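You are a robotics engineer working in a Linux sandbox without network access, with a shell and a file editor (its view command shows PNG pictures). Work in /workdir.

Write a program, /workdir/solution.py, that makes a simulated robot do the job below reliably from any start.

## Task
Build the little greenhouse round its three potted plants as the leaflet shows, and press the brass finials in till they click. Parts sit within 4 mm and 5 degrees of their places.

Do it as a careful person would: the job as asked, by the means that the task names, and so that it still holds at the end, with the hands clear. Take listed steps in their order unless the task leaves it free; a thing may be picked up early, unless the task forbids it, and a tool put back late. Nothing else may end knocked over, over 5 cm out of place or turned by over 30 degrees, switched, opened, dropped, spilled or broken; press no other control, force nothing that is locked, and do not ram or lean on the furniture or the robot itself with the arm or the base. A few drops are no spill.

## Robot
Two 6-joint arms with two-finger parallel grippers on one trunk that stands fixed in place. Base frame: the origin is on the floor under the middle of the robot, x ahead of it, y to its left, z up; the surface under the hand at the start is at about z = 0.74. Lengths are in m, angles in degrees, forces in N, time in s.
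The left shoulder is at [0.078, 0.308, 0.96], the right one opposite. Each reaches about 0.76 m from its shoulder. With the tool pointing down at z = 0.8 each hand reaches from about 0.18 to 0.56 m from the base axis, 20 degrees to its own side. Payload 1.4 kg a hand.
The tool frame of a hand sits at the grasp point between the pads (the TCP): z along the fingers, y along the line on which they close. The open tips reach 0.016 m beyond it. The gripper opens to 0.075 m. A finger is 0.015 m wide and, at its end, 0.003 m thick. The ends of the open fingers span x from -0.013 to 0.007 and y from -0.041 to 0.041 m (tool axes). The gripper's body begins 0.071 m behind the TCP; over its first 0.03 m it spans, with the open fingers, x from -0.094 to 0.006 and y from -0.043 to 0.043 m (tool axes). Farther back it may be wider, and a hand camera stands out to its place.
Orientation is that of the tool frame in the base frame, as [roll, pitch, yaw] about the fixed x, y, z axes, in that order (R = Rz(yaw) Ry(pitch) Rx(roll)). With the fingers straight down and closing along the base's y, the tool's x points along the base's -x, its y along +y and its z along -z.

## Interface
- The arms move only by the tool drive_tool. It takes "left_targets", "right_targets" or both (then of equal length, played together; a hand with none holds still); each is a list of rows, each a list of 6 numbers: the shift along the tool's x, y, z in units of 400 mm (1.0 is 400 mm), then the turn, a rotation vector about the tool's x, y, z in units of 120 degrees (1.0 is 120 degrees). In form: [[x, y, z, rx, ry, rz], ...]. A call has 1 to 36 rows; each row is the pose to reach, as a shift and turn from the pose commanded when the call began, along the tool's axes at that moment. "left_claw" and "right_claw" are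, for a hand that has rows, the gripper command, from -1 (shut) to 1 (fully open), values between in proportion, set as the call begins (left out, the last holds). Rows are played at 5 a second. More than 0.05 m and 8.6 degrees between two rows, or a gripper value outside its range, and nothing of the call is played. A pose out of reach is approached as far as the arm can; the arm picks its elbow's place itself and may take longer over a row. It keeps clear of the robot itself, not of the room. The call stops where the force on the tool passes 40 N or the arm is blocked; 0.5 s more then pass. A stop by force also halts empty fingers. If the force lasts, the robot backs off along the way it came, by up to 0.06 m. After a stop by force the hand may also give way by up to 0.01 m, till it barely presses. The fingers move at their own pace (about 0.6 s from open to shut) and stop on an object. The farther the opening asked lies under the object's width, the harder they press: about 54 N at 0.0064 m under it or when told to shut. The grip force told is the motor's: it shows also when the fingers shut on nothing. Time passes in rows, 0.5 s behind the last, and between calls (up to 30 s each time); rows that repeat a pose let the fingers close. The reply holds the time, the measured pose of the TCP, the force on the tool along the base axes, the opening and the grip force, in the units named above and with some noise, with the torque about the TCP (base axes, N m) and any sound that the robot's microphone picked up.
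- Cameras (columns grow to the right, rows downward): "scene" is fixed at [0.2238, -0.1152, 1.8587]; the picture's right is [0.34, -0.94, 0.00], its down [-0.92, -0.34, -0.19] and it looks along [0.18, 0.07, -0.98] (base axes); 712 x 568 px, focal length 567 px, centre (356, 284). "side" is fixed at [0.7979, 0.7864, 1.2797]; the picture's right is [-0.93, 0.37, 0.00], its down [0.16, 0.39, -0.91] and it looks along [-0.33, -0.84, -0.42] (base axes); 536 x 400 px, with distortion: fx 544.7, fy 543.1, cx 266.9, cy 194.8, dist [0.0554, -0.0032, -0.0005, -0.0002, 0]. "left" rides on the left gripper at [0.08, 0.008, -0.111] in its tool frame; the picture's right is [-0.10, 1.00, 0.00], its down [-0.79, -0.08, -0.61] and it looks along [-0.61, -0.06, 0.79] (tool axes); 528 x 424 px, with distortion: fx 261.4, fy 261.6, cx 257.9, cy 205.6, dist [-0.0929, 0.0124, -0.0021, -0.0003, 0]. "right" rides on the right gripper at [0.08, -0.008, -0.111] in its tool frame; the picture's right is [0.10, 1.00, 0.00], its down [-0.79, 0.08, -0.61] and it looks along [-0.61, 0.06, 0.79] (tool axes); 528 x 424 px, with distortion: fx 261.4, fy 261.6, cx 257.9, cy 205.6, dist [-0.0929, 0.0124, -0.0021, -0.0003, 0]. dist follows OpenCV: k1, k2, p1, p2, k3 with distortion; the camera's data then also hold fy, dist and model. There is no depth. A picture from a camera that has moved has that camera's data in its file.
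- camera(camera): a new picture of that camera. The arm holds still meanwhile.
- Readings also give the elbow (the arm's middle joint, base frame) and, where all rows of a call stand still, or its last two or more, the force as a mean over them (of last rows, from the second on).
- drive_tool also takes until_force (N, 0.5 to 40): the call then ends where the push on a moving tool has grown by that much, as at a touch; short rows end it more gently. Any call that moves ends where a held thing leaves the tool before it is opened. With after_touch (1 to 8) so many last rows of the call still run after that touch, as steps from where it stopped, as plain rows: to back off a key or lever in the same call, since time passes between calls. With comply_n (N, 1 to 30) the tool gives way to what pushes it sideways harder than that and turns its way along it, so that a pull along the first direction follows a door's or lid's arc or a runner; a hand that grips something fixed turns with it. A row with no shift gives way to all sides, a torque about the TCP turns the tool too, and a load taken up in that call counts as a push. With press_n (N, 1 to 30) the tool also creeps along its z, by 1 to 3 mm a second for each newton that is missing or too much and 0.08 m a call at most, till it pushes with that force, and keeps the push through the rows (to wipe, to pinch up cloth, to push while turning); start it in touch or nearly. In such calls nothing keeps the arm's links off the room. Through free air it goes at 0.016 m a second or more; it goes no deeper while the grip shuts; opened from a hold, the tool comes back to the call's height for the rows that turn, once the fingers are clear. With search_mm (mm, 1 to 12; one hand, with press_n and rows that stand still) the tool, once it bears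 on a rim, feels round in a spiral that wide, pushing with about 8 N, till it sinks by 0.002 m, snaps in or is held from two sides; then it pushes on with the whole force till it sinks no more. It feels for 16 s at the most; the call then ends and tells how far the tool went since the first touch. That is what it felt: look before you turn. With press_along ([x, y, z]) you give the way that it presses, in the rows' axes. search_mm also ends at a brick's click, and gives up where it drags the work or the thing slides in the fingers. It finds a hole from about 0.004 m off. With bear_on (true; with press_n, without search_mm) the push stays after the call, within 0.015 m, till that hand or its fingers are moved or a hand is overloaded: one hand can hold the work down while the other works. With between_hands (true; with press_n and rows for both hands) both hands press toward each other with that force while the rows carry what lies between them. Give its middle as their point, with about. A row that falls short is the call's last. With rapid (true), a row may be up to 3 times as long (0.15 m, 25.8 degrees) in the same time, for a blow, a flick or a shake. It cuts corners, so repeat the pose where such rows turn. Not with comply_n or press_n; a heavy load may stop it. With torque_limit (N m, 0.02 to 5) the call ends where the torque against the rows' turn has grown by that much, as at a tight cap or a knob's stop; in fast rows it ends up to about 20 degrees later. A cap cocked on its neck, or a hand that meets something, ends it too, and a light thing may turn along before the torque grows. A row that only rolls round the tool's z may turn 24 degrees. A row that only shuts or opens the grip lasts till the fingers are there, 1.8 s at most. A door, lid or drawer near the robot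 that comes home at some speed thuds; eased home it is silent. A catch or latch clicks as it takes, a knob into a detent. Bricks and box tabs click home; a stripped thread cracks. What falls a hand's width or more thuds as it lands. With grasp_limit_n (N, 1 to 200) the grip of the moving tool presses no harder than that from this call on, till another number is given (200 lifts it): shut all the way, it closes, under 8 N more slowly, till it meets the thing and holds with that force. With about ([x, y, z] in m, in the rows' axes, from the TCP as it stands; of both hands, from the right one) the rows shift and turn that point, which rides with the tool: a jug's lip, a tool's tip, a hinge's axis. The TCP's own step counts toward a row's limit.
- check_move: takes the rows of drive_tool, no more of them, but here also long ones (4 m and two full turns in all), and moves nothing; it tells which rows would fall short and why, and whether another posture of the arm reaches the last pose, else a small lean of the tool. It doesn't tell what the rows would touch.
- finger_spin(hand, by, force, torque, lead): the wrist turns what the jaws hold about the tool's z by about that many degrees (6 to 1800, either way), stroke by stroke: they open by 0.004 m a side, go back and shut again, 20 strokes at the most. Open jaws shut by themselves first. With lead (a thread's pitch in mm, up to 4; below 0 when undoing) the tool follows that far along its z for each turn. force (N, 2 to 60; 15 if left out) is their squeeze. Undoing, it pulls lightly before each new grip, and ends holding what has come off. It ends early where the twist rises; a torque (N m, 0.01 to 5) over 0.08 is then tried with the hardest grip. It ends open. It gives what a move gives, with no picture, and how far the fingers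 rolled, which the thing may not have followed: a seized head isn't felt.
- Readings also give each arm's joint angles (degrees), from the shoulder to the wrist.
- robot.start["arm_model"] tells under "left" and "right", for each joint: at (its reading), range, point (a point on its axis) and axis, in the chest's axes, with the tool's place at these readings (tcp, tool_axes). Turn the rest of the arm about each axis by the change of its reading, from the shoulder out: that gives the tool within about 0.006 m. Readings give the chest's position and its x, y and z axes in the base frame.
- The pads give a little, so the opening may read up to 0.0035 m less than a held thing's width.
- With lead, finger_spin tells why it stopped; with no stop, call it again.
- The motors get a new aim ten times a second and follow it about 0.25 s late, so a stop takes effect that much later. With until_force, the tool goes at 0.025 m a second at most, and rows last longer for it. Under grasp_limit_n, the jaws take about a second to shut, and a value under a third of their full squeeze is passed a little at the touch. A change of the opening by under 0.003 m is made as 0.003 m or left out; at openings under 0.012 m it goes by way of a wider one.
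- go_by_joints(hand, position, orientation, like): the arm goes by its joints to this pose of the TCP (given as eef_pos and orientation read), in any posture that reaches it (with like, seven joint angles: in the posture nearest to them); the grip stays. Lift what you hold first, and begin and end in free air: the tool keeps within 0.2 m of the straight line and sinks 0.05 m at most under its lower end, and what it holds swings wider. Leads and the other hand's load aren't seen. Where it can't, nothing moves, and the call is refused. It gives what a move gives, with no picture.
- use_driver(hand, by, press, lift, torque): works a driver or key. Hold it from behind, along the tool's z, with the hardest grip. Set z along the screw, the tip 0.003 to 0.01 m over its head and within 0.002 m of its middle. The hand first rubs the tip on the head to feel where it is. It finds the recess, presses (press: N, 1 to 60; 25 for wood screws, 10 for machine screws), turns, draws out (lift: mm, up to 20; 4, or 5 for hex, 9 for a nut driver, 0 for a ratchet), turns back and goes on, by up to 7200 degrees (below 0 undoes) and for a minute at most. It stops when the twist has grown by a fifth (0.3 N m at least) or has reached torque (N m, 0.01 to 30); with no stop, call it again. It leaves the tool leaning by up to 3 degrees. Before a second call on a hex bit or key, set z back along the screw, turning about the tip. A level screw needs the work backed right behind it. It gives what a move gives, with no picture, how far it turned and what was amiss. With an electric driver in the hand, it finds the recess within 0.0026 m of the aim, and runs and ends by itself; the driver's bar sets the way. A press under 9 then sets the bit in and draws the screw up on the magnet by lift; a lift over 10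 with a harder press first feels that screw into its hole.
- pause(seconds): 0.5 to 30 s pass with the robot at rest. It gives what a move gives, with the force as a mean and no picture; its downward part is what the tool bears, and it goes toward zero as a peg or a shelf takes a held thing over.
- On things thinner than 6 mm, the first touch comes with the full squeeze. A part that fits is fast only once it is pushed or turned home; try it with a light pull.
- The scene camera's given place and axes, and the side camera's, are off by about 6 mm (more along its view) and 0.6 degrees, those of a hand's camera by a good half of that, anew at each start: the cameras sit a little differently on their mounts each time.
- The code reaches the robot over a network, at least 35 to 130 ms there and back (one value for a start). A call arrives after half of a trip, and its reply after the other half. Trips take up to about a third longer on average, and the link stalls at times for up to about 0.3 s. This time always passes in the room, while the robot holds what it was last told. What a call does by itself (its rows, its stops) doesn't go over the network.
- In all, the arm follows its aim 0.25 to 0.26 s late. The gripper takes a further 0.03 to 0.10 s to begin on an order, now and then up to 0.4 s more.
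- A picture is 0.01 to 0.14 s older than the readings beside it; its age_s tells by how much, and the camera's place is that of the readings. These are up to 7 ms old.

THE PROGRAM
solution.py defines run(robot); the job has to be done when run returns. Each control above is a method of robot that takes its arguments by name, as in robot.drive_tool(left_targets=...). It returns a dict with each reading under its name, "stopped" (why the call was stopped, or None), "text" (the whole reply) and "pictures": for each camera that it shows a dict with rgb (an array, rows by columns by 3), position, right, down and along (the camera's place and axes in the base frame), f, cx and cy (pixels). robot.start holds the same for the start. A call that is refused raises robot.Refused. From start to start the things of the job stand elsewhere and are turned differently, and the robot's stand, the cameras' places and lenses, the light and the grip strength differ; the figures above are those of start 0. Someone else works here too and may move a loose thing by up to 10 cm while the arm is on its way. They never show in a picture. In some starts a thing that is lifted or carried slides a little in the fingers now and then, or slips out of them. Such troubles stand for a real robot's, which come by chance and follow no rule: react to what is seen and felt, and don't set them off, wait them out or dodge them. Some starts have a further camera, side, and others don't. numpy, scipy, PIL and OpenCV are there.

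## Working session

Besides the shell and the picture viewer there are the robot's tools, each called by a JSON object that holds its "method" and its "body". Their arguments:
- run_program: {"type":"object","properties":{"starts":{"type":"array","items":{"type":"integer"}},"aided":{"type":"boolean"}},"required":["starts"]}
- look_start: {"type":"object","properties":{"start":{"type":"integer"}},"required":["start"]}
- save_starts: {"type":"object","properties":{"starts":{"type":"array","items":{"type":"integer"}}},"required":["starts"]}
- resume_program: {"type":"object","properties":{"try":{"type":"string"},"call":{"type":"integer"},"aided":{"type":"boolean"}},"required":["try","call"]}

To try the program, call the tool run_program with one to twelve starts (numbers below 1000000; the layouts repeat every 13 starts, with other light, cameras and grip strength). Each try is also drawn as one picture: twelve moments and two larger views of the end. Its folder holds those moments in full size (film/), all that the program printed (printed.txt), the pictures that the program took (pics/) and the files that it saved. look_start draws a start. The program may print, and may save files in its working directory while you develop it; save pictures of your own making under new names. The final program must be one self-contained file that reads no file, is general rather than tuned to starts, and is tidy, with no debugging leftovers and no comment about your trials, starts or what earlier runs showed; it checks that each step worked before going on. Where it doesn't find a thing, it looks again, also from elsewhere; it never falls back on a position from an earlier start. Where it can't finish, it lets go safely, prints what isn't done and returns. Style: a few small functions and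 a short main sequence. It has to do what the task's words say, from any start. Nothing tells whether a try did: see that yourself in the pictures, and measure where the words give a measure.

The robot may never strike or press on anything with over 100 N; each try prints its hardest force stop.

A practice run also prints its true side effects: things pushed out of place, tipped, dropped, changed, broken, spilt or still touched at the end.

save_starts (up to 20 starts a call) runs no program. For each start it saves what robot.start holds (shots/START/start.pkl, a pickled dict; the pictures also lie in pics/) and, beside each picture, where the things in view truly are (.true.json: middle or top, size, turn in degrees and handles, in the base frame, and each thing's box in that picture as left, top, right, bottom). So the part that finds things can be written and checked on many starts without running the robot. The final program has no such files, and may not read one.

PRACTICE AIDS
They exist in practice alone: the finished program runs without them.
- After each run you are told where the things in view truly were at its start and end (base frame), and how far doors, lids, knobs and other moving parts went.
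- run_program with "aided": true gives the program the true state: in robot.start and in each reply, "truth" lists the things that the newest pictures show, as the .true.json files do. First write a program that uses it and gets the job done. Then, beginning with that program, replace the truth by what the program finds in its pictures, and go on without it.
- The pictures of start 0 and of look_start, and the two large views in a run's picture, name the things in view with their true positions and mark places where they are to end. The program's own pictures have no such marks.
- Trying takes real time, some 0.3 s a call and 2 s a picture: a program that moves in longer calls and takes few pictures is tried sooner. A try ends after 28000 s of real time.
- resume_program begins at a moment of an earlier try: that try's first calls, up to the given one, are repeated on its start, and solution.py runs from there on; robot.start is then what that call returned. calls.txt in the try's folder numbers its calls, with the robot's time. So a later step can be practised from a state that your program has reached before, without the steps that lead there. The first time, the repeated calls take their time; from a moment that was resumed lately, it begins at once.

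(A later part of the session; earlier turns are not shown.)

```bash
cd /workdir; wc -l src/*.py; cat src/a_kin.py src/c_shapes.py
```

```text
  119 src/a_kin.py
  313 src/b_vis.py
  209 src/c_shapes.py
  258 src/d_arm.py
  211 src/e_shop.py
  229 src/f_plan.py
  182 src/g_find.py
  323 src/h_work.py
 1844 total
"""Builds the little greenhouse: finds the parts, plans grips for both arms, and sets each part under the hand cameras."""
import copy
import itertools

import cv2
import numpy as np
from scipy.spatial.transform import Rotation

# ---------------------------------------------------------------- poses and arm kinematics

X, Y, Z = np.eye(3)
HANDS = ("left", "right")
SIDE = {"left": 1, "right": -1}
SHOULDER, SHOULDER_OUT, UPPER_ARM, FOREARM = np.array([0.06, 0.3, 0.96]), 0.02, 0.264, (0.245, 0, 0.06)
WRIST, HAND, HAND_OFFSET = 0.074, 0.1663, 0.044
JOINT_AXES = (2, 1, 1, 1, 2, 0)
JOINT_SIGNS = {"left": np.array([-1, 1, 1, 1, 1, -1]), "right": np.array([1, 1, 1, 1, -1, 1])}
JOINT_ZERO = np.array([0, 0, 90, 0, 90, 0])
LOW, HIGH = np.radians([-148, -88, -68, -88, -88, -118]), np.radians([148, 118, 85, 88, 88, 118])
TOOL_AXES = np.array([[0, 0, 1], [0, 1, 0], [-1, 0, 0.0]])


def rot(v):
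    v = np.asarray(v, float)
    return Rotation.from_rotvec(v.reshape(-1, 3)).as_matrix().reshape(v.shape + (3,))


def turn(axis, degrees):
    return rot(np.radians(degrees)[..., None] * np.asarray(axis, float))


def rotvec(T):
    return Rotation.from_matrix(T[..., :3, :3].reshape(-1, 3, 3)).as_rotvec().reshape(T.shape[:-2] + (3,))


def pose(p=(0, 0, 0), R=np.eye(3)):
    p, R = np.asarray(p, float), np.asarray(R, float)
    T = np.zeros(np.broadcast_shapes(p.shape[:-1], R.shape[:-2]) + (4, 4))
    T[..., :3, :3], T[..., :3, 3], T[..., 3, 3] = R, p, 1
    return T


def mm(*values):
    return np.array(values, float) / 1000


def inv(T):
    R = np.swapaxes(T[..., :3, :3], -1, -2)
    return pose(-(R @ T[..., :3, 3:])[..., 0], R)


def apply(T, points):
    """Points (n x 3) carried by a pose or by a stack of poses."""
    return np.asarray(points) @ np.swapaxes(T[..., :3, :3], -1, -2) + T[..., None, :3, 3]


def norm(v):
    return np.linalg.norm(v, axis=-1)


def unit(v):
    return np.asarray(v, float) / norm(v)[..., None]


def nudge(twist):
    return pose(twist[..., :3], rot(twist[..., 3:]))


def twist_of(T):
    return np.concatenate([T[..., :3, 3], rotvec(T)], -1)


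def adjoint(T):
    """Carries a small shift and turn from the axes of a pose to those of its parent."""
    R = T[:3, :3]
    return np.block([[R, np.cross(T[:3, 3], R.T).T], [0 * R, R]])


def chain(hand, q):
    """Frames of the six links and of the tool, for one set of joint angles or many."""
    shifts = [SHOULDER * (1, SIDE[hand], 1), SHOULDER_OUT * X, UPPER_ARM * Z, FOREARM, WRIST * X, 0 * X]
    T, frames = np.eye(4), []
    for k, (shift, axis) in enumerate(zip(shifts, JOINT_AXES)):
        T = T @ pose(shift, rot(q[..., k, None] * np.eye(3)[axis]))
        frames.append(T)
    return frames + [T @ pose((HAND, 0, -HAND_OFFSET), TOOL_AXES)]


def fk(hand, q):
    return chain(hand, q)[-1]


def ik(hand, T):
    """Joint angles for one tool pose or many, elbow up. Out of reach, the elbow's angle falls outside its range."""
    R = T[..., :3, :3]
    x, y, z = np.moveaxis(T[..., :3, 3] - HAND * R[..., 2] - HAND_OFFSET * R[..., 0] - SHOULDER * (1, SIDE[hand], 1), -1, 0)
    q1 = np.arctan2(y, x)
    M = turn(Z, -np.degrees(q1)) @ R @ TOOL_AXES.T
    pitch = (np.arctan2(-M[..., 2, 0], M[..., 0, 0]) + np.pi / 2) % (2 * np.pi) - np.pi / 2
    out, up = np.hypot(x, y) - SHOULDER_OUT - WRIST * np.cos(pitch), z + WRIST * np.sin(pitch)
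    fore = norm(FOREARM)
    cosine = (out ** 2 + up ** 2 - UPPER_ARM ** 2 - fore ** 2) / (2 * UPPER_ARM * fore)
    bend = np.arccos(np.clip(cosine, -1, 1))
    q2 = np.arctan2(out, up) - np.arctan2(fore * np.sin(bend), UPPER_ARM + fore * np.cos(bend))
    q3 = bend - np.arctan2(FOREARM[0], FOREARM[2])
    return np.stack([q1, q2, q3, pitch - q2 - q3, np.arcsin(np.clip(M[..., 1, 0], -1, 1)), np.arctan2(-M[..., 1, 2], M[..., 1, 1])], -1)


def room(q):
    """Degrees that are left to the nearest end of a joint's range."""
    return np.degrees(np.minimum(q - LOW, HIGH - q).min(-1))


def jacobian(hand, q):
    """Shift and turn of the tool, in base axes, for a turn of each joint."""
    *links, tool = chain(hand, q)
    axes = np.stack([T[..., :3, axis] for T, axis in zip(links, JOINT_AXES)], -2)
    arms = tool[..., None, :3, 3] - np.stack([T[..., :3, 3] for T in links], -2)
    return np.swapaxes(np.concatenate([np.cross(axes, arms), axes], -1), -1, -2)


# ---------------------------------------------------------------- the kit: measures in mm, about the middle of the base on the mat

SQUARE, ROUND = rectangle(-1, 1, -1, 1), circle(0, 0, 1, 24)
BOTH = (-1, 1)
CORNERS = [(46 * a, 80 * b) for a in BOTH for b in BOTH]
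MAT_TOP, TABLE_DEPTH, ROOF_PITCH = 0.749, 0.009, 31.8


def mat_shape():
    outline = rectangle(-215, 145, -400, 400)
    racks = [block(10, 365, 220, 34, 0, 17, "wood"), block(-162.5, 365, 81, 30, 0, 9, "wood")]
    racks += [block(x + 4.95 * s, 225, 6, 70, 0, 16, "wood") for x in (110, 58, 6, -46) for s in BOTH]
    racks += [block(x + 6.35 * s, 225, 6, 80, 0, 10, "wood") for x in (-105, -165) for s in BOTH]
    return Shape([slab(outline, -0.1, 0, "mat"), slab(outline, -9, -0.1, "wood")] + racks)


def base_shape():
    holes = [block(x, y, 9, 9, 21, 21.05, "hole") for x, y in CORNERS]
    rings = [slab(circle(0, y, radius, 24), low, high, material) for y in (-48, 0, 48)
             for radius, low, high, material in ((21.6, 21, 22.6, "grey"), (16.5, 22.6, 22.65, "wood"))]
    return Shape([block(0, 0, 132, 200, 0, 21, "wood")] + holes + rings)


def pot_shape(colour, plant):
    return Shape(turned([(0, 15), (38, 21.2)], colour, ROUND) + [slab(ROUND * 18.7, 38, 38.05, "hole")]
                 + turned([(38, 15), (50, 18), (59, 9)], plant, circle(0, 0, 1, 8)))


def post_shape():
    quarters = [block(5.35 * a, 5.35 * b, 7.3, 7.3, 16, 115.7, "white") for a in BOTH for b in BOTH]
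    tenons = [(0, 3.2), (2, 4.6), (16, 4.6)], [(115.7, 4.6), (130, 4.6), (132, 3.2)]
    return Shape(quarters + [block(0, 0, 9.2, 9.2, 16, 115.7, "hole")] + [s for t in tenons for s in turned(t, "white", SQUARE)])


def pane_shape(width, mullions):
    sides = [block(0, s * (width - 6.4) / 2, 2.6, 6.4, 0, 99, "frame") for s in BOTH]
    rails = [block(0, 0, 2.6, width - 12.8, z, z + 4, "frame") for z in (0, 95)]
    return Shape(sides + rails + [block(0, y, 2.6, 2, 4, 95, "frame") for y in mullions] + [block(0, 0, 2.4, width, 0, 99, "glass")])


def eaves_shape():
    bars = [block(46 * s, 0, 24, 184, 0, 12, "white") for s in BOTH] + [block(0, 73.5 * s, 68, 37, 0, 12, "white") for s in BOTH]
    holes = [block(x, y, 10, 10, -0.05, 12.05, "hole") for x, y in CORNERS]
    return Shape(bars + holes + [block(0, 66 * s, 51, 6.2, 12, 12.05, "hole") for s in BOTH])


def gable_shape():
    solids = [block(0, 0, 6, 48, 0, 10, "white"), block(0, 0, 6, 13.6, 10, 44, "white"), slab(circle(0, 27, 7.5), -3.05, 3.05, "frame", 0)]
    for s in BOTH:
        solids += [slab([(6.8 * s, 10), (61.5 * s, 10), (61.5 * s, 19.7), (6.8 * s, 53.6)], -3, 3, "white", 0),
                   block(0, 64.75 * s, 6, 6.5, 10, 24.6, "white")]
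    return Shape(solids)


def ridge_shape():
    ends = [block(0, 77.5 * s, 12, 15, 0, 4, "white") for s in BOTH] + [block(0, 76 * s, 4.6, 4.6, 18, 18.05, "hole") for s in BOTH]
    return Shape([block(0, 0, 12, 170, 4, 18, "white"), block(0, 0, 12, 124, 0, 4, "white")] + ends)


def finial_shape():
    return Shape(turned([(0, 1.5), (1, 1.9), (8, 1.9), (8, 5.4), (9.5, 5.4), (11, 3), (15, 6), (23, 6), (27, 1.9), (34, 0.6)], "brass"))


def roof_shape():
    frame = [block(0, 78 * s, 58, 4, 0, 2.8, "frame") for s in BOTH] + [block(27 * s, 0, 4, 152, 0, 2.8, "frame") for s in BOTH]
    frame += [block(0, 26 * s, 50, 2, 0, 2.8, "frame") for s in BOTH]
    return Shape(frame + turned([(2.8, 4), (9, 4), (9, 6.1), (18, 6.1)], "brass") + [block(0, 0, 58, 160, 0, 2.6, "glass")])


def surroundings():
    """The table, the leaning leaflet and the things beside the mat, as far as the arms have to keep off them."""
    leaflet = slab([(155, -9), (450, -9), (450, 260), (330, 260)], -400, 340, "paper", 1)
    neighbours = [slab(rectangle(-20, 500, 425, 900), -9, 45, "glass"), slab(rectangle(-20, 500, 530, 900), -9, 215, "glass")]
    return Shape([slab(rectangle(-260, 500, -408, 1200), -45, -9, "table"), leaflet] + neighbours)


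TRUNK = Shape([slab(rectangle(-120, 158, -435, 435), 770, 868, "clutter"), block(0, 0, 150, 150, 0, 1700, "clutter")]
              + [slab(circle(60, 300 * s, 55, 8), 860, 1000, "clutter") for s in BOTH])


class Kind:
    """A sort of part: its shape, how many turns about its z leave it as it is, the points by which it meets its place,
    and its pinches: point, closing axis, width, how far the tips go past the point, and cost."""

    def __init__(self, shape, turns, feet, pinches, spacing=9, skews=(0,), drops=(0,), rests=(np.eye(3),), leeway=0.7, slots=None):
        self.rests, self.leeway, self.slots = rests, leeway / 1000, slots
        self.shape, self.turns = shape, pose(R=turn(Z, np.arange(turns) * 360 / turns))
        self.feet, self.pinches, self.skews, self.drops = mm(*feet), pinches, np.array(skews), mm(*drops)
        steps = [np.linspace(a, b, int((b - a) * 1000 / spacing) + 2) for a, b in zip(shape.low, shape.high)]
        grid = np.array(list(itertools.product(*steps)))
        points = np.vstack([grid[shape.distance(grid) < 0.0005], shape.corners[::max(1, len(shape.corners) // 40)]])
        self.balls = np.c_[points, np.full(len(points), 0.002)]


def pane_kind(width, mullions, skews):
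    top = [((0, y, z), X, 3, 8, y / 60 + (z - 88) / 12) for y in np.arange(0, width / 2 - 10, 12) for z in (88, 95)]
    side = [((0, width / 2 - 9, z), X, 3, 8, 1) for z in (30, 55, 80)]
    return Kind(pane_shape(width, mullions), 2, [(0, s * width / 2, 0) for s in BOTH], top + side, 14, skews, (0, 9, 18), slots=0.1)


POTS = {"blue": "aloe", "red": "moss", "yellow": "houseleek"}
KINDS = {colour: Kind(pot_shape(colour, plant), 24, [(0, 0, 0)], [((0, 0, 33), Y, 41, 9, 0)], leeway=1.2) for colour, plant in POTS.items()}
KINDS.update(
    post=Kind(post_shape(), 4, [(0, 0, 0)], [((0, 0, z), Y, 18, 13, abs(z - 80) / 70) for z in (35, 55, 75, 92, 106)]),
    wide=pane_kind(150, (-25, 25), range(-20, 21, 4)),
    narrow=pane_kind(82, (0,), (0,)),
    eaves=Kind(eaves_shape(), 2, [(x, y, 0) for x, y in CORNERS],
               [((46, y, 7), X, 24, 5, abs(y) / 50) for y in (-36, -18, 0, 18, 36)]
               + [((x, 73.5, 7), Y, 37, 5, 0.4 + abs(x) / 50) for x in (-15, 0, 15)], 12),
    gable=Kind(gable_shape(), 2, [(0, 24 * s, 0) for s in BOTH],
               [((0, y, z), X, 6, 9, y / 30) for y, z in ((0, 32), (12, 38), (26, 31), (45, 21))], leeway=0.4),
    ridge=Kind(ridge_shape(), 2, [(0, 66 * s, 0) for s in BOTH], [((0, y, 11), X, 12, 7, y / 45) for y in (0, 20, 45, 72)], leeway=0.5),
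    finial=Kind(finial_shape(), 24, [(0, 0, 0)], [((0, 0, 19), Y, 12, 4, 0)], rests=[turn(Y, 90)], leeway=0.4),
    roof=Kind(roof_shape(), 2, [(29 * a, 66 * b, 0) for a in BOTH for b in BOTH],
              [((0, 0, 14), turn(Z, a) @ X, 12, 6, 0) for a in range(0, 180, 15)]
              + [((x, 71, 1.4), Z, 3, 8, 1.5) for x in (-12, 12)] + [((20, y, 1.4), Z, 3, 8, 1) for y in (-50, 50)], 14))


def roof_place(side):
    slope = turn(Y, side * ROOF_PITCH)
    return pose(mm(61.2 * side, 0, 143) - slope @ mm(29 * side, 0, 0), slope)


# The leaflet's steps in order: what goes where, and how far above its place a part comes free.
STEPS = [("red", pose(mm(0, 0, 21)), 4), ("blue", pose(mm(0, 48, 21)), 4), ("yellow", pose(mm(0, -48, 21)), 4)]
STEPS += [("post", pose(mm(x, y, 5)), 16) for x, y in ((46, -80), (-46, -80), (46, 80), (-46, 80))]
STEPS += [("wide", pose(mm(46 * s, 0, 21)), 116) for s in (1, -1)]
STEPS += [("narrow", pose(mm(0, 80 * s, 21), turn(Z, 90)), 116) for s in BOTH]
STEPS += [("eaves", pose(mm(0, 0, 121)), 16)]
STEPS += [("gable", pose(mm(0, 66 * s, 123), turn(Z, 90)), 10) for s in BOTH]
STEPS += [("ridge", pose(mm(0, 0, 163)), 14)]
STEPS += [("finial", pose(mm(0, 76 * s, 173)), 8) for s in BOTH]
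STEPS += [("roof", roof_place(s), 8) for s in (1, -1)]

RACKED = [("post", mm(x, 365, 1)) for x in (-80, -20, 40, 100)]
RACKED += [(kind, mm(x, 225, 0)) for kind, xs in (("wide", (110, 58)), ("narrow", (6, -46)), ("gable", (-105, -165))) for x in xs]
LOOSE = ["eaves", "ridge", "roof", "roof", "red", "blue", "yellow", "finial", "finial"]

# ---------------------------------------------------------------- the hand and arm: what they hide and what they may touch

# Sections of a finger along the tool's z: its extent in x, and its inner and outer face beyond half the opening.
FINGER = np.array([[16, -5.3, 5.2, 0, 2.7], [6, -14.5, 5.2, -0.1, 4.2], [-6, -25.8, 5.2, 0.5, 6.5], [-18, -36.5, 5.2, 1.2, 9.8],
                   [-30, -48.5, 5.2, 2, 15.3], [-42, -67, 5.2, 2.7, 20.4], [-52, -86, 5.2, 3.3, 24.1], [-62, -90, 5.2, 3.5, 27]])
OPEN = 0.075


def finger_balls():
    rows = []
    for z, count in ((14.6, 3), (8, 4), (0, 4), (-8, 5), (-18, 5), (-29, 5), (-41, 5), (-53, 6)):
        low, high, inner, outer = (np.interp(-z, -FINGER[:, 0], column) for column in FINGER.T[1:])
        radius = (outer - inner) / 2
        rows += [(x, inner + radius, z, radius) for x in np.linspace(low + radius, high - radius, count)]
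    return np.array(rows) / 1000


FINGER_BALLS = finger_balls()
PALM_BALLS = np.array([(x, y, -76, 14) for x in (-81, -56, -32, -7) for y in (-34, -11, 11, 34)]
                      + [(-44, 0, z, 34) for z in (-110, -140)] + [(x, 0, -121, 10) for x in (5, 25, 45, 65)] + [(86, 0, -119, 21)]) / 1000
LINK_BALLS = {1: mm((0, 0, 130, 50), (0, 0, 200, 50), (0, 0, 264, 55)),
              2: mm((60, 0, 60, 48), (120, 0, 60, 42), (180, 0, 60, 42), (245, 0, 60, 45)),
              3: mm((40, 0, 45, 38), (74, 0, 50, 38), (74, 0, 0, 38))}


def finger_shape(side):
    sections = [np.insert(rectangle(low, high, side * inner, side * outer), 2, z, 1) for z, low, high, inner, outer in FINGER]
    return Shape([(a, b, "finger") for a, b in zip(sections, sections[1:])])


FINGERS = [finger_shape(s) for s in BOTH]
PALM = Shape([block(-44, 0, 102, 96, -92, -60, "clutter"), slab(circle(-44, 0, 34, 8), -170, -92, "clutter"),
              block(30, 0, 90, 16, -129, -115, "clutter"), block(87, 0, 30, 40, -137, -116, "clutter")])
LINKS = {1: Shape([block(0, 0, 80, 90, 0, 300, "clutter")]), 2: Shape([block(125, 0, 320, 76, 20, 100, "clutter")]),
         3: Shape([block(55, 0, 110, 72, -36, 86, "clutter")])}
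MOUNTS = {"left": pose(mm(80, 8, -111), rot(np.radians([-28.4, -31.35, 91.8]))),
          "right": pose(mm(80, -8, -111), rot(np.radians([-30.5, -27.7, 81.15])))}


def carried(T, balls):
    centres = apply(T, balls[..., :3])
    return np.concatenate([centres, np.broadcast_to(balls[..., 3:], centres.shape[:-1] + (1,))], -1)


def hand_balls(T, opening):
    """Balls (x, y, z, radius) that fill the hand at each of the tool poses."""
    finger = FINGER_BALLS + np.asarray(opening)[..., None, None] * (0, 0.5, 0, 0)
    return np.concatenate([carried(T, finger), carried(T, finger * (1, -1, 1, 1)), carried(T, PALM_BALLS)], -2)


def hand_bodies(opening=OPEN):
    palm = Body("hand", PALM)
    return [palm] + [Body("finger", shape, palm, pose(s * opening / 2 * Y)) for s, shape in zip(BOTH, FINGERS)]


def clearance(balls, bodies, enough=0.03):
    """For each set of balls (sets x balls x 4), the least distance to the bodies, up to what is enough."""
    flat = balls.reshape(-1, 4)
    gaps = np.full(len(flat), enough)
    reach = flat[:, 3] + enough
    for body in bodies:
        T, shape = body.pose, body.shape
        middle, half = apply(T, shape.middle)[0], np.abs(T[:3, :3]) @ (shape.high - shape.middle)
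        near = np.flatnonzero(np.abs(flat[:, 2] - middle[2]) < half[2] + reach)
        for axis in (1, 0):
            near = near[np.abs(flat[near, axis] - middle[axis]) < half[axis] + reach[near]]
        for some in np.array_split(near, len(near) // 20000 + 1) if len(near) else ():
            gaps[some] = np.minimum(gaps[some], shape.distance(apply(inv(T), flat[some, :3])) - flat[some, 3])
    return gaps.reshape(balls.shape[:-1]).min(-1)
```

```bash
cd /workdir; cat src/d_arm.py
```

```text
# ---------------------------------------------------------------- an arm: where it truly is, and moving it against its friction

class Errors:
    """A Kalman filter for how an arm differs from its readings: where it stands, and several terms for each joint."""

    # Degrees for: offset, play, a remainder that holds only nearby, sag, and waves along the joint's range.
    SPREAD = np.radians([2.0, 0.07, 0.25, 0.5, 0.4, 0.4, 0.15, 0.15])
    PLAY, NEARBY = 1, 2

    def __init__(self, hand):
        self.hand = hand
        self.mean = np.zeros(6 + 6 * len(self.SPREAD))
        self.joints = self.mean[6:].reshape(6, -1)
        self.joints[:, self.PLAY] = np.radians(-0.14)
        self.cov = np.diag(np.r_[mm(8, 8, 3), np.radians([0.1, 0.1, 0.6]), np.tile(self.SPREAD, 6)] ** 2)

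    @property
    def stand(self):
        return nudge(self.mean[:6])

    def terms(self, q, strain=0.0):
        one = np.ones_like(q)
        lever = jacobian(self.hand, q)[..., 2, :] / 0.5
        return np.stack([one, one * strain, one, lever, np.sin(q), np.cos(q), np.sin(3 * q), np.cos(3 * q)], -1)

    def offset(self, q, strain=0.0):
        return (self.terms(q, strain) * self.joints).sum(-1)

    def travel(self, change):
        """The nearby remainder fades as the joints move on."""
        keep = np.exp(-norm(change) / np.radians(40)) * 0.99
        nearby = np.arange(6 + self.NEARBY, len(self.mean), len(self.SPREAD))
        self.mean[nearby] *= keep
        self.cov[nearby] *= keep
        self.cov[:, nearby] *= keep
        self.cov[nearby, nearby] += (1 - keep ** 2) * self.SPREAD[self.NEARBY] ** 2

    def slopes(self, q, strain):
        """The tool's shift and turn, in its own axes, for each unknown."""
        T = fk(self.hand, q)
        stand = np.block([[np.eye(3), np.cross(np.eye(3), T[:3, 3]).T], [np.zeros((3, 3)), np.eye(3)]])
        joints = (jacobian(self.hand, q)[..., None] * self.terms(q, strain)).reshape(6, -1)
        return np.kron(np.eye(2), T[:3, :3].T) @ np.c_[stand, joints]

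    def learn(self, slopes, before, after, twist):
        gain = self.cov @ slopes.T @ np.linalg.inv(before)
        self.mean += gain @ twist
        self.cov -= gain @ (before - after) @ gain.T


def worst(miss):
    """The largest of the misses sideways, in height and in turn."""
    return max(norm(miss[:-1, :2].ravel()), norm(miss[:-1, 2]), norm(miss[-1]))


class Arm:
    """Joint angles here are those of the links, as well as they are known; aims are what the motors are told."""

    STIFFNESS = np.array([80, 80, 80, 10, 10, 10.0])

    def __init__(self, shop, hand):
        self.shop, self.hand, self.errors = shop, hand, Errors(hand)
        self.body, *self.fingers = hand_bodies()
        self.links = {k: Body("link", shape) for k, shape in LINKS.items()}
        self.bodies = [self.body] + self.fingers + list(self.links.values())
        self.eye = Body("eye", None, self.body, MOUNTS[hand])
        self.lag = np.radians([[0.5, 1.4, 1.1, 1.0, 0.75, 0.7]] * 2)
        self.strain = np.zeros(6)
        self.held = self.reading = self.aim = None

    def read(self, reply):
        q = np.radians(np.delete(reply[self.hand + "_joint angles"], 2) - JOINT_ZERO) * JOINT_SIGNS[self.hand]
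        J = jacobian(self.hand, q)[:3]
        q = q + J.T @ np.linalg.solve(J @ J.T + 0.012 * np.eye(3), reply[self.hand + "_eef_pos"] - fk(self.hand, q)[:3, 3])
        if self.reading is None:
            self.reading = self.aim = q
        self.errors.travel(q - self.reading)
        self.strain = np.clip(self.strain + (q - self.reading) / np.radians(0.13), -1, 1)
        self.reading, self.opening = q, reply[self.hand + "_opening"]
        self.force = np.array(reply[self.hand + "_force"])
        self.update()

    def update(self):
        self.q = self.reading + self.errors.offset(self.reading, self.strain)
        self.show(self.q)

    def show(self, q):
        """Put the arm's bodies at these joint angles."""
        frames = self.frames(q)
        self.body.put(None, frames[-1])
        for k, link in self.links.items():
            link.put(None, frames[k])
        for s, finger in zip(BOTH, self.fingers):
            finger.put(self.body, pose(s * self.opening / 2 * Y))

    def frames(self, q):
        stand = self.errors.stand
        return [stand @ T for T in chain(self.hand, q)]

    def ik(self, T):
        return ik(self.hand, inv(self.errors.stand) @ T)

    def room(self, q):
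        return np.minimum(room(q - self.errors.joints[:, 0]), np.degrees(q[..., 2] - LOW[2]) + 2)

    def balls(self, q, opening):
        """Balls that fill the hand and the links, and how far the camera keeps from its own arm."""
        frames = self.frames(q)
        hand = hand_balls(frames[-1], opening)
        links = np.concatenate([carried(frames[k], balls) for k, balls in LINK_BALLS.items()], -2)
        own = norm(links[..., :3] - hand[..., -1:, :3]) - links[..., 3] - hand[..., -1:, 3]
        return np.concatenate([hand, links[..., 1:, :]], -2), own.min(-1)

    def sync(self):
        """Make the aim known by sending the arm to where it is."""
        T = fk(self.hand, self.reading)
        angles = Rotation.from_matrix(T[:3, :3]).as_euler("xyz", degrees=True)
        self.aim = self.reading
        self.shop.call("go_by_joints", hand=self.hand, position=T[:3, 3].tolist(), orientation=angles.tolist())

    def play(self, aims, opening=None, **options):
        """Send the motors through these aims, a row each. False if the robot stopped on the way."""
        rows, last = [], self.aim
        for aim in np.clip(aims, LOW - np.radians(4) * np.eye(6)[2], HIGH):
            step = twist_of(inv(fk(self.hand, last)) @ fk(self.hand, aim))
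            count = int(max(norm(step[:3]) / 0.045, norm(step[3:]) / np.radians(7.8))) + 1
            rows += list(np.linspace(last, aim, count + 1)[1:])
            last = aim
        if opening is not None:
            options[self.hand + "_claw"] = float(np.clip(2 * opening / OPEN - 1, -1, 1))
        for some in np.array_split(np.array(rows), (len(rows) + 35) // 36):
            twists = twist_of(inv(fk(self.hand, self.aim)) @ fk(self.hand, some)) / np.repeat([0.4, np.radians(120)], 3)
            self.aim = some[-1]
            if self.shop.call("drive_tool", **{self.hand + "_targets": twists.tolist()}, **options)["stopped"]:
                self.sync()
                return False
        return True

    def motors(self, q):
        return q - self.errors.offset(q - self.errors.joints[:, 0])

    def slack(self):
        return self.aim - self.motors(self.q)

    def lead(self, lean):
        """How far the aims must be ahead for the joints to move up (lean 1), move down (-1), or rest with the least strain (0)."""
        return (self.lag[0] * (lean + 1) + self.lag[1] * (lean - 1)) / 2

    def aims_for(self, path):
        """Aims that lead each joint by its lag in the way it is going."""
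        lean, leans = np.zeros(6), []
        for step in np.diff(np.vstack([self.q, path]), axis=0):
            lean = np.clip(lean + step / np.radians(0.03), -1, 1)
            leans.append(lean)
        return self.motors(path) + self.lead(np.array(leans)), lean

    def follow(self, path, opening=None, free=True):
        """Go along joint angles. In free air, learn from the end of the move how far each joint lags."""
        aims, lean = self.aims_for(np.vstack([path, path[-1]]))
        done = self.play(aims, opening)
        if done and free:
            for lag, s in zip(self.lag, (1, -1)):
                lag += 0.6 * (lean == s) * np.clip(s * self.slack() - lag, -0.01, 0.01)
            self.lag = np.clip(self.lag, np.radians(0.1), np.radians(3.5))
        return done

    def travel(self, corners, opening=None):
        """Make a long move. The robot may fall a little short of its rows on the way, so the aim is made known anew."""
        done = self.follow(self.paced(corners), opening)
        self.sync()
        return done

    def paced(self, corners, pace=0.04):
        """Rows along straight joint moves through the corners, slower at each of them."""
        rows = []
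        for start, end in zip(corners, corners[1:]):
            T = fk(self.hand, np.linspace(start, end, 12))
            steps = twist_of(inv(T[:-1]) @ T[1:])
            way = max(norm(steps[:, :3]).sum(), 0.32 * norm(steps[:, 3:]).sum(), 0.25 * np.abs(end - start).max(), 1e-6)
            done = 0.0
            while done < way:
                done += min(pace, 0.012 + 0.8 * done, 0.008 + 0.5 * (way - done))
                rows.append(start + min(done / way, 1) * (end - start))
        return np.array(rows)

    def straight(self, T, pace):
        """Joint angles along a straight move of the tool."""
        start = self.body.pose
        twist = twist_of(inv(start) @ T)
        count = int(max(norm(twist[:3]), 0.3 * norm(twist[3:])) / pace) + 1
        return self.ik(start @ nudge(np.linspace(0, 1, count + 1)[1:, None] * twist))

    def line(self, T, pace=0.01, opening=None, free=True):
        return self.follow(self.straight(T, pace), opening, free)

    def grip(self, opening, force=200):
        return self.play([self.aim] * (2 if force > 60 else 6), opening, grasp_limit_n=force)

    def relax(self):
        """Take the strain out of the joints, so that nothing springs when the fingers let go."""
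        return self.follow(self.q[None])

    def ghost(self, T):
        """Bodies that stand for the arm with its tool at another pose."""
        self.show(self.ik(T))
        bodies = [Body(b.name, b.shape, None, b.pose) for b in self.bodies]
        self.show(self.q)
        return bodies

    def misses(self, T, points):
        """How far points of the tool frame have to go yet for the tool to be at a pose."""
        return apply(T, points) - apply(self.body.pose, points)

    def over(self, T, height):
        """The tool pose from which the shoulder alone lowers the tool to a pose."""
        q = self.ik(T)
        return self.frames(q + height / jacobian(self.hand, q)[2, 1] * np.eye(6)[1])[-1]

    def dip(self, depth):
        """Lower the tool by the shoulder alone: the other joints stay stuck, so the tool keeps its line."""
        steps = np.linspace(0, depth, int(abs(depth) / 0.003) + 2)[1:, None]
        return self.follow(self.q - steps / jacobian(self.hand, self.q)[2, 1] * np.eye(6)[1], free=False)

    def amiss(self, T, points, within):
        """How far the tool is off a pose, and how each joint changes that, in units of what is allowed sideways, in height
        and in turn. Sideways counts what a dip would leave."""
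        here, J = self.body.pose, jacobian(self.hand, self.q)
        moves = J[:3].T + np.cross(J[3:].T, (apply(here, points) - here[:3, 3])[:, None])
        down = moves[:, 1].mean(0)
        W = (np.eye(3) - np.outer(Z, down * (1, 1, 0) / down[2])) / np.array([within[0], within[0], within[1]]) / np.sqrt(len(points))
        return (np.vstack([self.misses(T, points) @ W, rotvec(T @ inv(here)) / within[2]]),
                np.concatenate([(moves @ W).transpose(0, 2, 1), J[None, 3:] / within[2]]))

    def settle(self, T, points, within, tries=14):
        """Bring the tool to a pose. Every joint that is moved sticks and slips a little, so each try moves only those
        that are needed."""
        for _ in range(tries):
            miss, A = self.amiss(T, points, within)
            if worst(miss) < 1:
                return True
            scatter = np.radians([0.06, 0.15, 0.1, 0.12, 0.16, 0.22] + np.array([0, 0.12, 0.3, 0.12, 0, 0]) / np.cos(min(self.q[2] - 0.24, 0)))
            options = []
            for used in itertools.product((0, 1), repeat=6):
                B = (A * used).reshape(-1, 6)
                step = np.linalg.solve(B.T @ B + 100 * np.eye(6), B.T @ miss.ravel())
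                left = miss - A @ step
                options.append((np.sum(left ** 2) + np.sum((B * scatter) ** 2) + 1e3 * max(worst(left) - 0.8, 0), list(step)))
            if not self.follow(self.q + np.array(min(options)[1])[None]):
                break
        return False

    def push(self, force, rows=4):
        """Bear on something with a force (base axes), by the give of the joints."""
        torques = jacobian(self.hand, self.q)[:3].T @ force
        friction = self.lead(np.clip(torques / 0.15, -1, 1))
        return self.play(np.linspace(self.aim, self.motors(self.q) + torques / self.STIFFNESS + friction, rows + 1)[[*range(1, rows + 1), rows]])
```

```bash
cd /workdir; cat src/e_shop.py
```

```text
# ---------------------------------------------------------------- the workplace: what is where, looking at it, and getting about in it

class Trouble(Exception):
    """A step did not work as planned; the caller looks again and tries anew."""


def sliding(millimetres):
    """The doubt about the base when it may have slid so far on the mat."""
    return doubt((millimetres, millimetres, 0.02), (0.01, 0.01, 0.5 * millimetres))


class Part(Body):
    def __init__(self, name, parent, local, unsure):
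        super().__init__(name, KINDS[name].shape)
        self.kind, self.home, self.shown, self.width = KINDS[name], None, 0.0, 0.0
        self.put(parent, local, unsure)

    def middle(self):
        return apply(self.pose, self.shape.middle)[0]

    def feet(self):
        return apply(self.local, self.kind.feet)

    def slip(self, millimetres, degrees):
        """The doubt that comes of sliding between the pads, or about on what the part stands on."""
        square, pivot = (Y, 0 * Z) if self.parent.name == "hand" else (Z, apply(self.local, self.shape.middle)[0])
        carry = adjoint(inv(self.local) @ pose(pivot))
        return carry @ doubt(millimetres * (1 - square), degrees * square) @ carry.T

    def unsettle(self, millimetres, degrees):
        self.doubt = self.doubt + self.slip(millimetres, degrees) + doubt(millimetres / 4, degrees / 4)


class Shop:
    def __init__(self, robot):
        self.robot, self.random = robot, np.random.default_rng(0)
        self.arms = [Arm(self, hand) for hand in HANDS]
        for arm in self.arms:
            arm.read(robot.start)
        self.mat, self.trunk = Body("mat", mat_shape()), Body("trunk", TRUNK)
        self.base, self.room = Body("base", base_shape(), self.mat), Body("room", surroundings(), self.mat)
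        self.base.doubt = sliding(0.5)
        self.parts, self.mirages, self.heard, self.overhead = [], [], "", None

    def call(self, control, **arguments):
        reply = getattr(self.robot, control)(**arguments)
        for arm in self.arms:
            arm.read(reply)
        self.heard += str(reply.get("heard") or "")
        return reply

    def jolt(self, millimetres):
        """Allow for the base having slid on the mat."""
        self.base.doubt = self.base.doubt + sliding(millimetres)

    def other(self, arm):
        return self.arms[arm is self.arms[0]]

    def standing(self, but=None):
        """All that is not carried."""
        return [self.mat, self.base, self.room, self.trunk] + [p for p in self.parts if p.hangs_on(self.mat) and p is not but]

    def obstacles(self, arm):
        other = self.other(arm)
        return self.standing() + other.bodies + [other.held] * bool(other.held)

    def everything(self):
        return [self.mat, self.base, self.room, self.trunk] + self.parts + self.arms[0].bodies + self.arms[1].bodies

    def picture(self, camera):
        return self.robot.camera(camera=camera)["pictures"][camera]

    def view(self, arm):
        return View(self.picture(arm.hand), arm.eye)

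    def look(self, arms, wanted=None):
        """Take pictures from these hands, and fit the hands and the parts in sight to them. True if the wanted part shows."""
        views, scene = [self.view(arm) for arm in arms], self.everything()
        movers = [arm for arm in self.arms if arm in arms or (wanted and arm.held is wanted)]
        slopes = [arm.errors.slopes(arm.q, arm.strain) for arm in movers]
        for arm, H in zip(movers, slopes):
            arm.body.doubt = H @ arm.errors.cov @ H.T + doubt(0.1, 0.02)
        loose, built = ([root] + [p for p in self.parts if p.parent is root and p is not wanted] for root in (self.mat, self.base))
        shaken = self.base.doubt[0, 0] > 0.001 ** 2
        for arm, view in zip(arms, views):
            rough_fit(arm.body, outlines([view], loose + built * (not shaken), scene, 8))
        if shaken:
            rough_fit(self.base, outlines(views, built, scene, 6))
        for arm, view in zip(arms, views):
            lines = outlines([view], loose + built, scene, 8)
            fine_fit([arm.body] + [self.base] * bool(shaken), lines, (5.0, 3.0))
            if support(lines) < 0.25:
                arm.body.local, view.lost = arm.body.expected, True
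        if wanted:
            self.make_out(wanted, views, scene)
        for reaches, spacing in (((3.0,), 6), ((2.0, 1.5), 4)):
            lines = outlines([v for v in views if not v.lost], loose + built, scene, 1.5 * spacing)
            lines += outlines(views, [wanted] * bool(wanted), scene, 0.6 * spacing)
            parts = [p for p in self.parts if any(o.body is p for o in lines)]
            left = fine_fit([arm.body for arm in movers] + parts + [self.base], lines, reaches)
        self.base.put(self.mat, self.base.local, left[-6:, -6:] + sliding(0.1))
        blocks = [left[i:i + 6, i:i + 6] for i in range(0, len(left), 6)]
        for part in self.parts:
            part.shown = support([o for o in lines if o.body is part])
        for part, rest in zip(parts, blocks[len(movers):]):
            part.put(part.parent, *((part.local, rest + doubt(0.2, 0.2)) if part.shown > 0.35 else (part.expected, part.doubt)))
        for arm, H, rest in zip(movers, slopes, blocks):
            arm.errors.learn(H, arm.body.doubt, rest, twist_of(inv(arm.body.expected) @ arm.body.local))
            arm.update()
        return bool(wanted) and wanted.shown > 0.4

    def make_out(self, part, views, scene):
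        """Get a part near its pose in the pictures. It may have slid, and one that lies may be the other way round."""
        middle, unsure, tries = apply(part.local, part.shape.middle)[0], part.doubt, []
        reversible = part.parent is self.mat and part.name == "finial" and abs(part.local[2, 2]) < 0.5
        starts = [part.local] + [pose(middle, turn(Z, 180)) @ pose(-middle) @ part.local] * int(reversible)
        for wide, start in itertools.product((0, 1), starts):
            if wide and max(t[0] for t in tries) > 0.72:
                break
            part.put(part.parent, start)
            part.doubt = unsure + wide * part.slip(6, 7)
            for unknown in [part.slip(6, 7) + doubt(0.1, 0.1)] * wide + [unsure + doubt(1.0, 0.7)]:
                rough_fit(part, outlines(views, [part], scene, 3), unknown)
            for reach in (4.0, 2.5):
                lines = outlines(views, [part], scene, 3)
                fine_fit([part], lines, (reach,))
            tries.append((support(lines) - 0.06 * wide, start, part.local, part.doubt))
        _, part.expected, part.local, part.doubt = max(tries, key=lambda t: t[0])

    def gaps(self, arm, q, opening, bodies):
        """How far the arm and its load keep from the bodies, at each set of joint angles."""
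        balls, own = arm.balls(q, opening)
        if arm.held:
            T = arm.frames(q)[-1] @ arm.held.local
            balls = np.concatenate([balls, carried(T, arm.held.kind.balls)], -2)
            if arm.held.name in POTS:
                own = np.where(T[..., 2, 2] > np.cos(np.radians(18)), own, -1)
        return np.minimum(clearance(balls, bodies), own + 0.02)

    def route(self, arm, goal, opening):
        """Corners of a clear way to the goal: straight if possible, else the shortest among some random raised ones."""
        bodies, start = self.obstacles(arm), arm.q
        ends = self.gaps(arm, np.array([start, goal]), opening, bodies)
        lift = np.array([0, -1, 0.1, 0.9, 0, 0])
        for spread in (0, 0.05, 0.12, 0.2, 0.3, 0.45):
            count = 80 if spread else 1
            shares = self.random.uniform((0, 0.7), (0.3, 1), (count, 2))[..., None]
            vias = start + shares * (goal - start) + spread * self.random.normal(size=(count, 2, 6))
            vias += (0.35 + spread) * bool(spread) * self.random.uniform(size=(count, 2, 1)) * lift
            vias = np.clip(vias, np.minimum(LOW + 0.12, np.minimum(start, goal)), np.maximum(HIGH - 0.12, np.maximum(start, goal)))
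            ways = np.concatenate([np.broadcast_to(start, (count, 1, 6)), vias, np.broadcast_to(goal, (count, 1, 6))], 1)
            ways = ways[np.argsort(norm(np.diff(ways, axis=1) * (1, 1, 1, 0.6, 0.5, 0.3)).sum(1))]
            for some in np.array_split(ways, (count + 7) // 8):
                q = np.concatenate([np.linspace(some[:, k], some[:, k + 1], n, axis=1) for k, n in enumerate((14, 26, 14))], 1)
                tips = fk(arm.hand, q)[..., :3, 3]
                gone, ahead = tips - tips[:, :1], tips - tips[:, -1:]
                needed = np.minimum(ends[0] + 0.2 * norm(gone), ends[1] + 0.2 * norm(ahead)) - 0.003
                lowest = np.minimum(tips[:, :1, 2] + 0.5 * norm(gone[..., :2]), tips[:, -1:, 2] + 0.5 * norm(ahead[..., :2])) - 0.01
                clear = np.all(tips[..., 2] > np.minimum(lowest, MAT_TOP + 0.09), 1)
                clear[clear] = np.all(self.gaps(arm, q[clear], opening, bodies) >= np.minimum(needed[clear], 0.022), 1) if clear.any() else False
                if clear.any():
                    return some[clear.argmax()]
        return None

    def go(self, arm, goal, opening=None):
        """Bring an arm to these joint angles, with the other one out of the way if need be."""
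        other, width = self.other(arm), max(arm.opening, opening or 0)
        if self.gaps(arm, goal[None], width, other.bodies)[0] < 0.025 and not other.held:
            self.park(other)
        corners = self.route(arm, goal, width)
        if corners is None and norm(other.q - self.resting(other)) > 0.2 and not other.held:
            self.park(other)
            corners = self.route(arm, goal, width)
        if corners is None or not arm.travel(corners, opening):
            raise Trouble(f"no clear way for the {arm.hand} arm")

    def resting(self, arm):
        return np.radians([55 * SIDE[arm.hand], 0, -5, 75, 0, 0])

    def park(self, arm):
        corners = self.route(arm, self.resting(arm), arm.opening)
        if corners is None or not arm.travel(corners):
            raise Trouble(f"the {arm.hand} arm cannot get clear")

    def watch(self, arm, points, keep_off=(), near=0.2, steep=0.6, along=0 * Z):
        """Bring an arm's camera to where it sees the points best, clear of the given bodies, looking along a line if it can."""
        count, middle = 1500, points.mean(0)
        back = turn(Z, self.random.uniform(0, 360, count)) @ turn(Y, self.random.uniform(5, 80, count)) @ Z
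        side = unit(np.cross(Z, back))
        aimed = np.stack([side, np.cross(-back, side), -back], -1) @ turn(Z, self.random.uniform(-180, 180, count)) @ turn(X, -19)
        q = np.vstack([arm.q, arm.ik(pose(middle + back * self.random.uniform(near, near + 0.14, (count, 1)), aimed) @ inv(arm.eye.local))])
        q = q[((arm.room(q) > 6) & (np.abs(q[:, 4]) < 1.1)) | (np.arange(len(q)) == 0)]
        balls, own = arm.balls(q, 0.0)
        clear = (own > 0.01) & (clearance(balls, self.standing() + list(keep_off), 0.04) > 0.03)
        if not clear.any():
            return False
        q, eyes = q[clear], arm.frames(q[clear])[-1] @ arm.eye.local
        seen = apply(inv(eyes), points)
        framed = (np.abs(seen[..., 0]) < 0.75 * seen[..., 2]) & (np.abs(seen[..., 1] + 0.38 * seen[..., 2]) < 0.32 * seen[..., 2])
        costs = 6 * norm(seen).mean(1) + 4 * (1 - framed.mean(1)) + 0.25 * norm(q - arm.q) + 0.4 * (norm(q - arm.q) > 0)
        costs += 1.5 * (unit(eyes[:, :3, 3] - middle)[:, 2] - steep) ** 2 + 3 * np.maximum(0.65 * norm(along) - np.abs(unit(eyes[:, :3, 3] - middle) @ along), 0)
        best = np.argsort(costs)[:60]
        for i in best:
            rays = points - eyes[i, :3, 3]
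            costs[i] += 4 * np.mean(cast(self.standing() + list(keep_off), eyes[i, :3, 3], unit(rays))[0] < norm(rays) - 0.02)
        goal = q[best[costs[best].argmin()]]
        if norm(goal - arm.q) > 0:
            self.go(arm, goal, 0.0)
        return True
```

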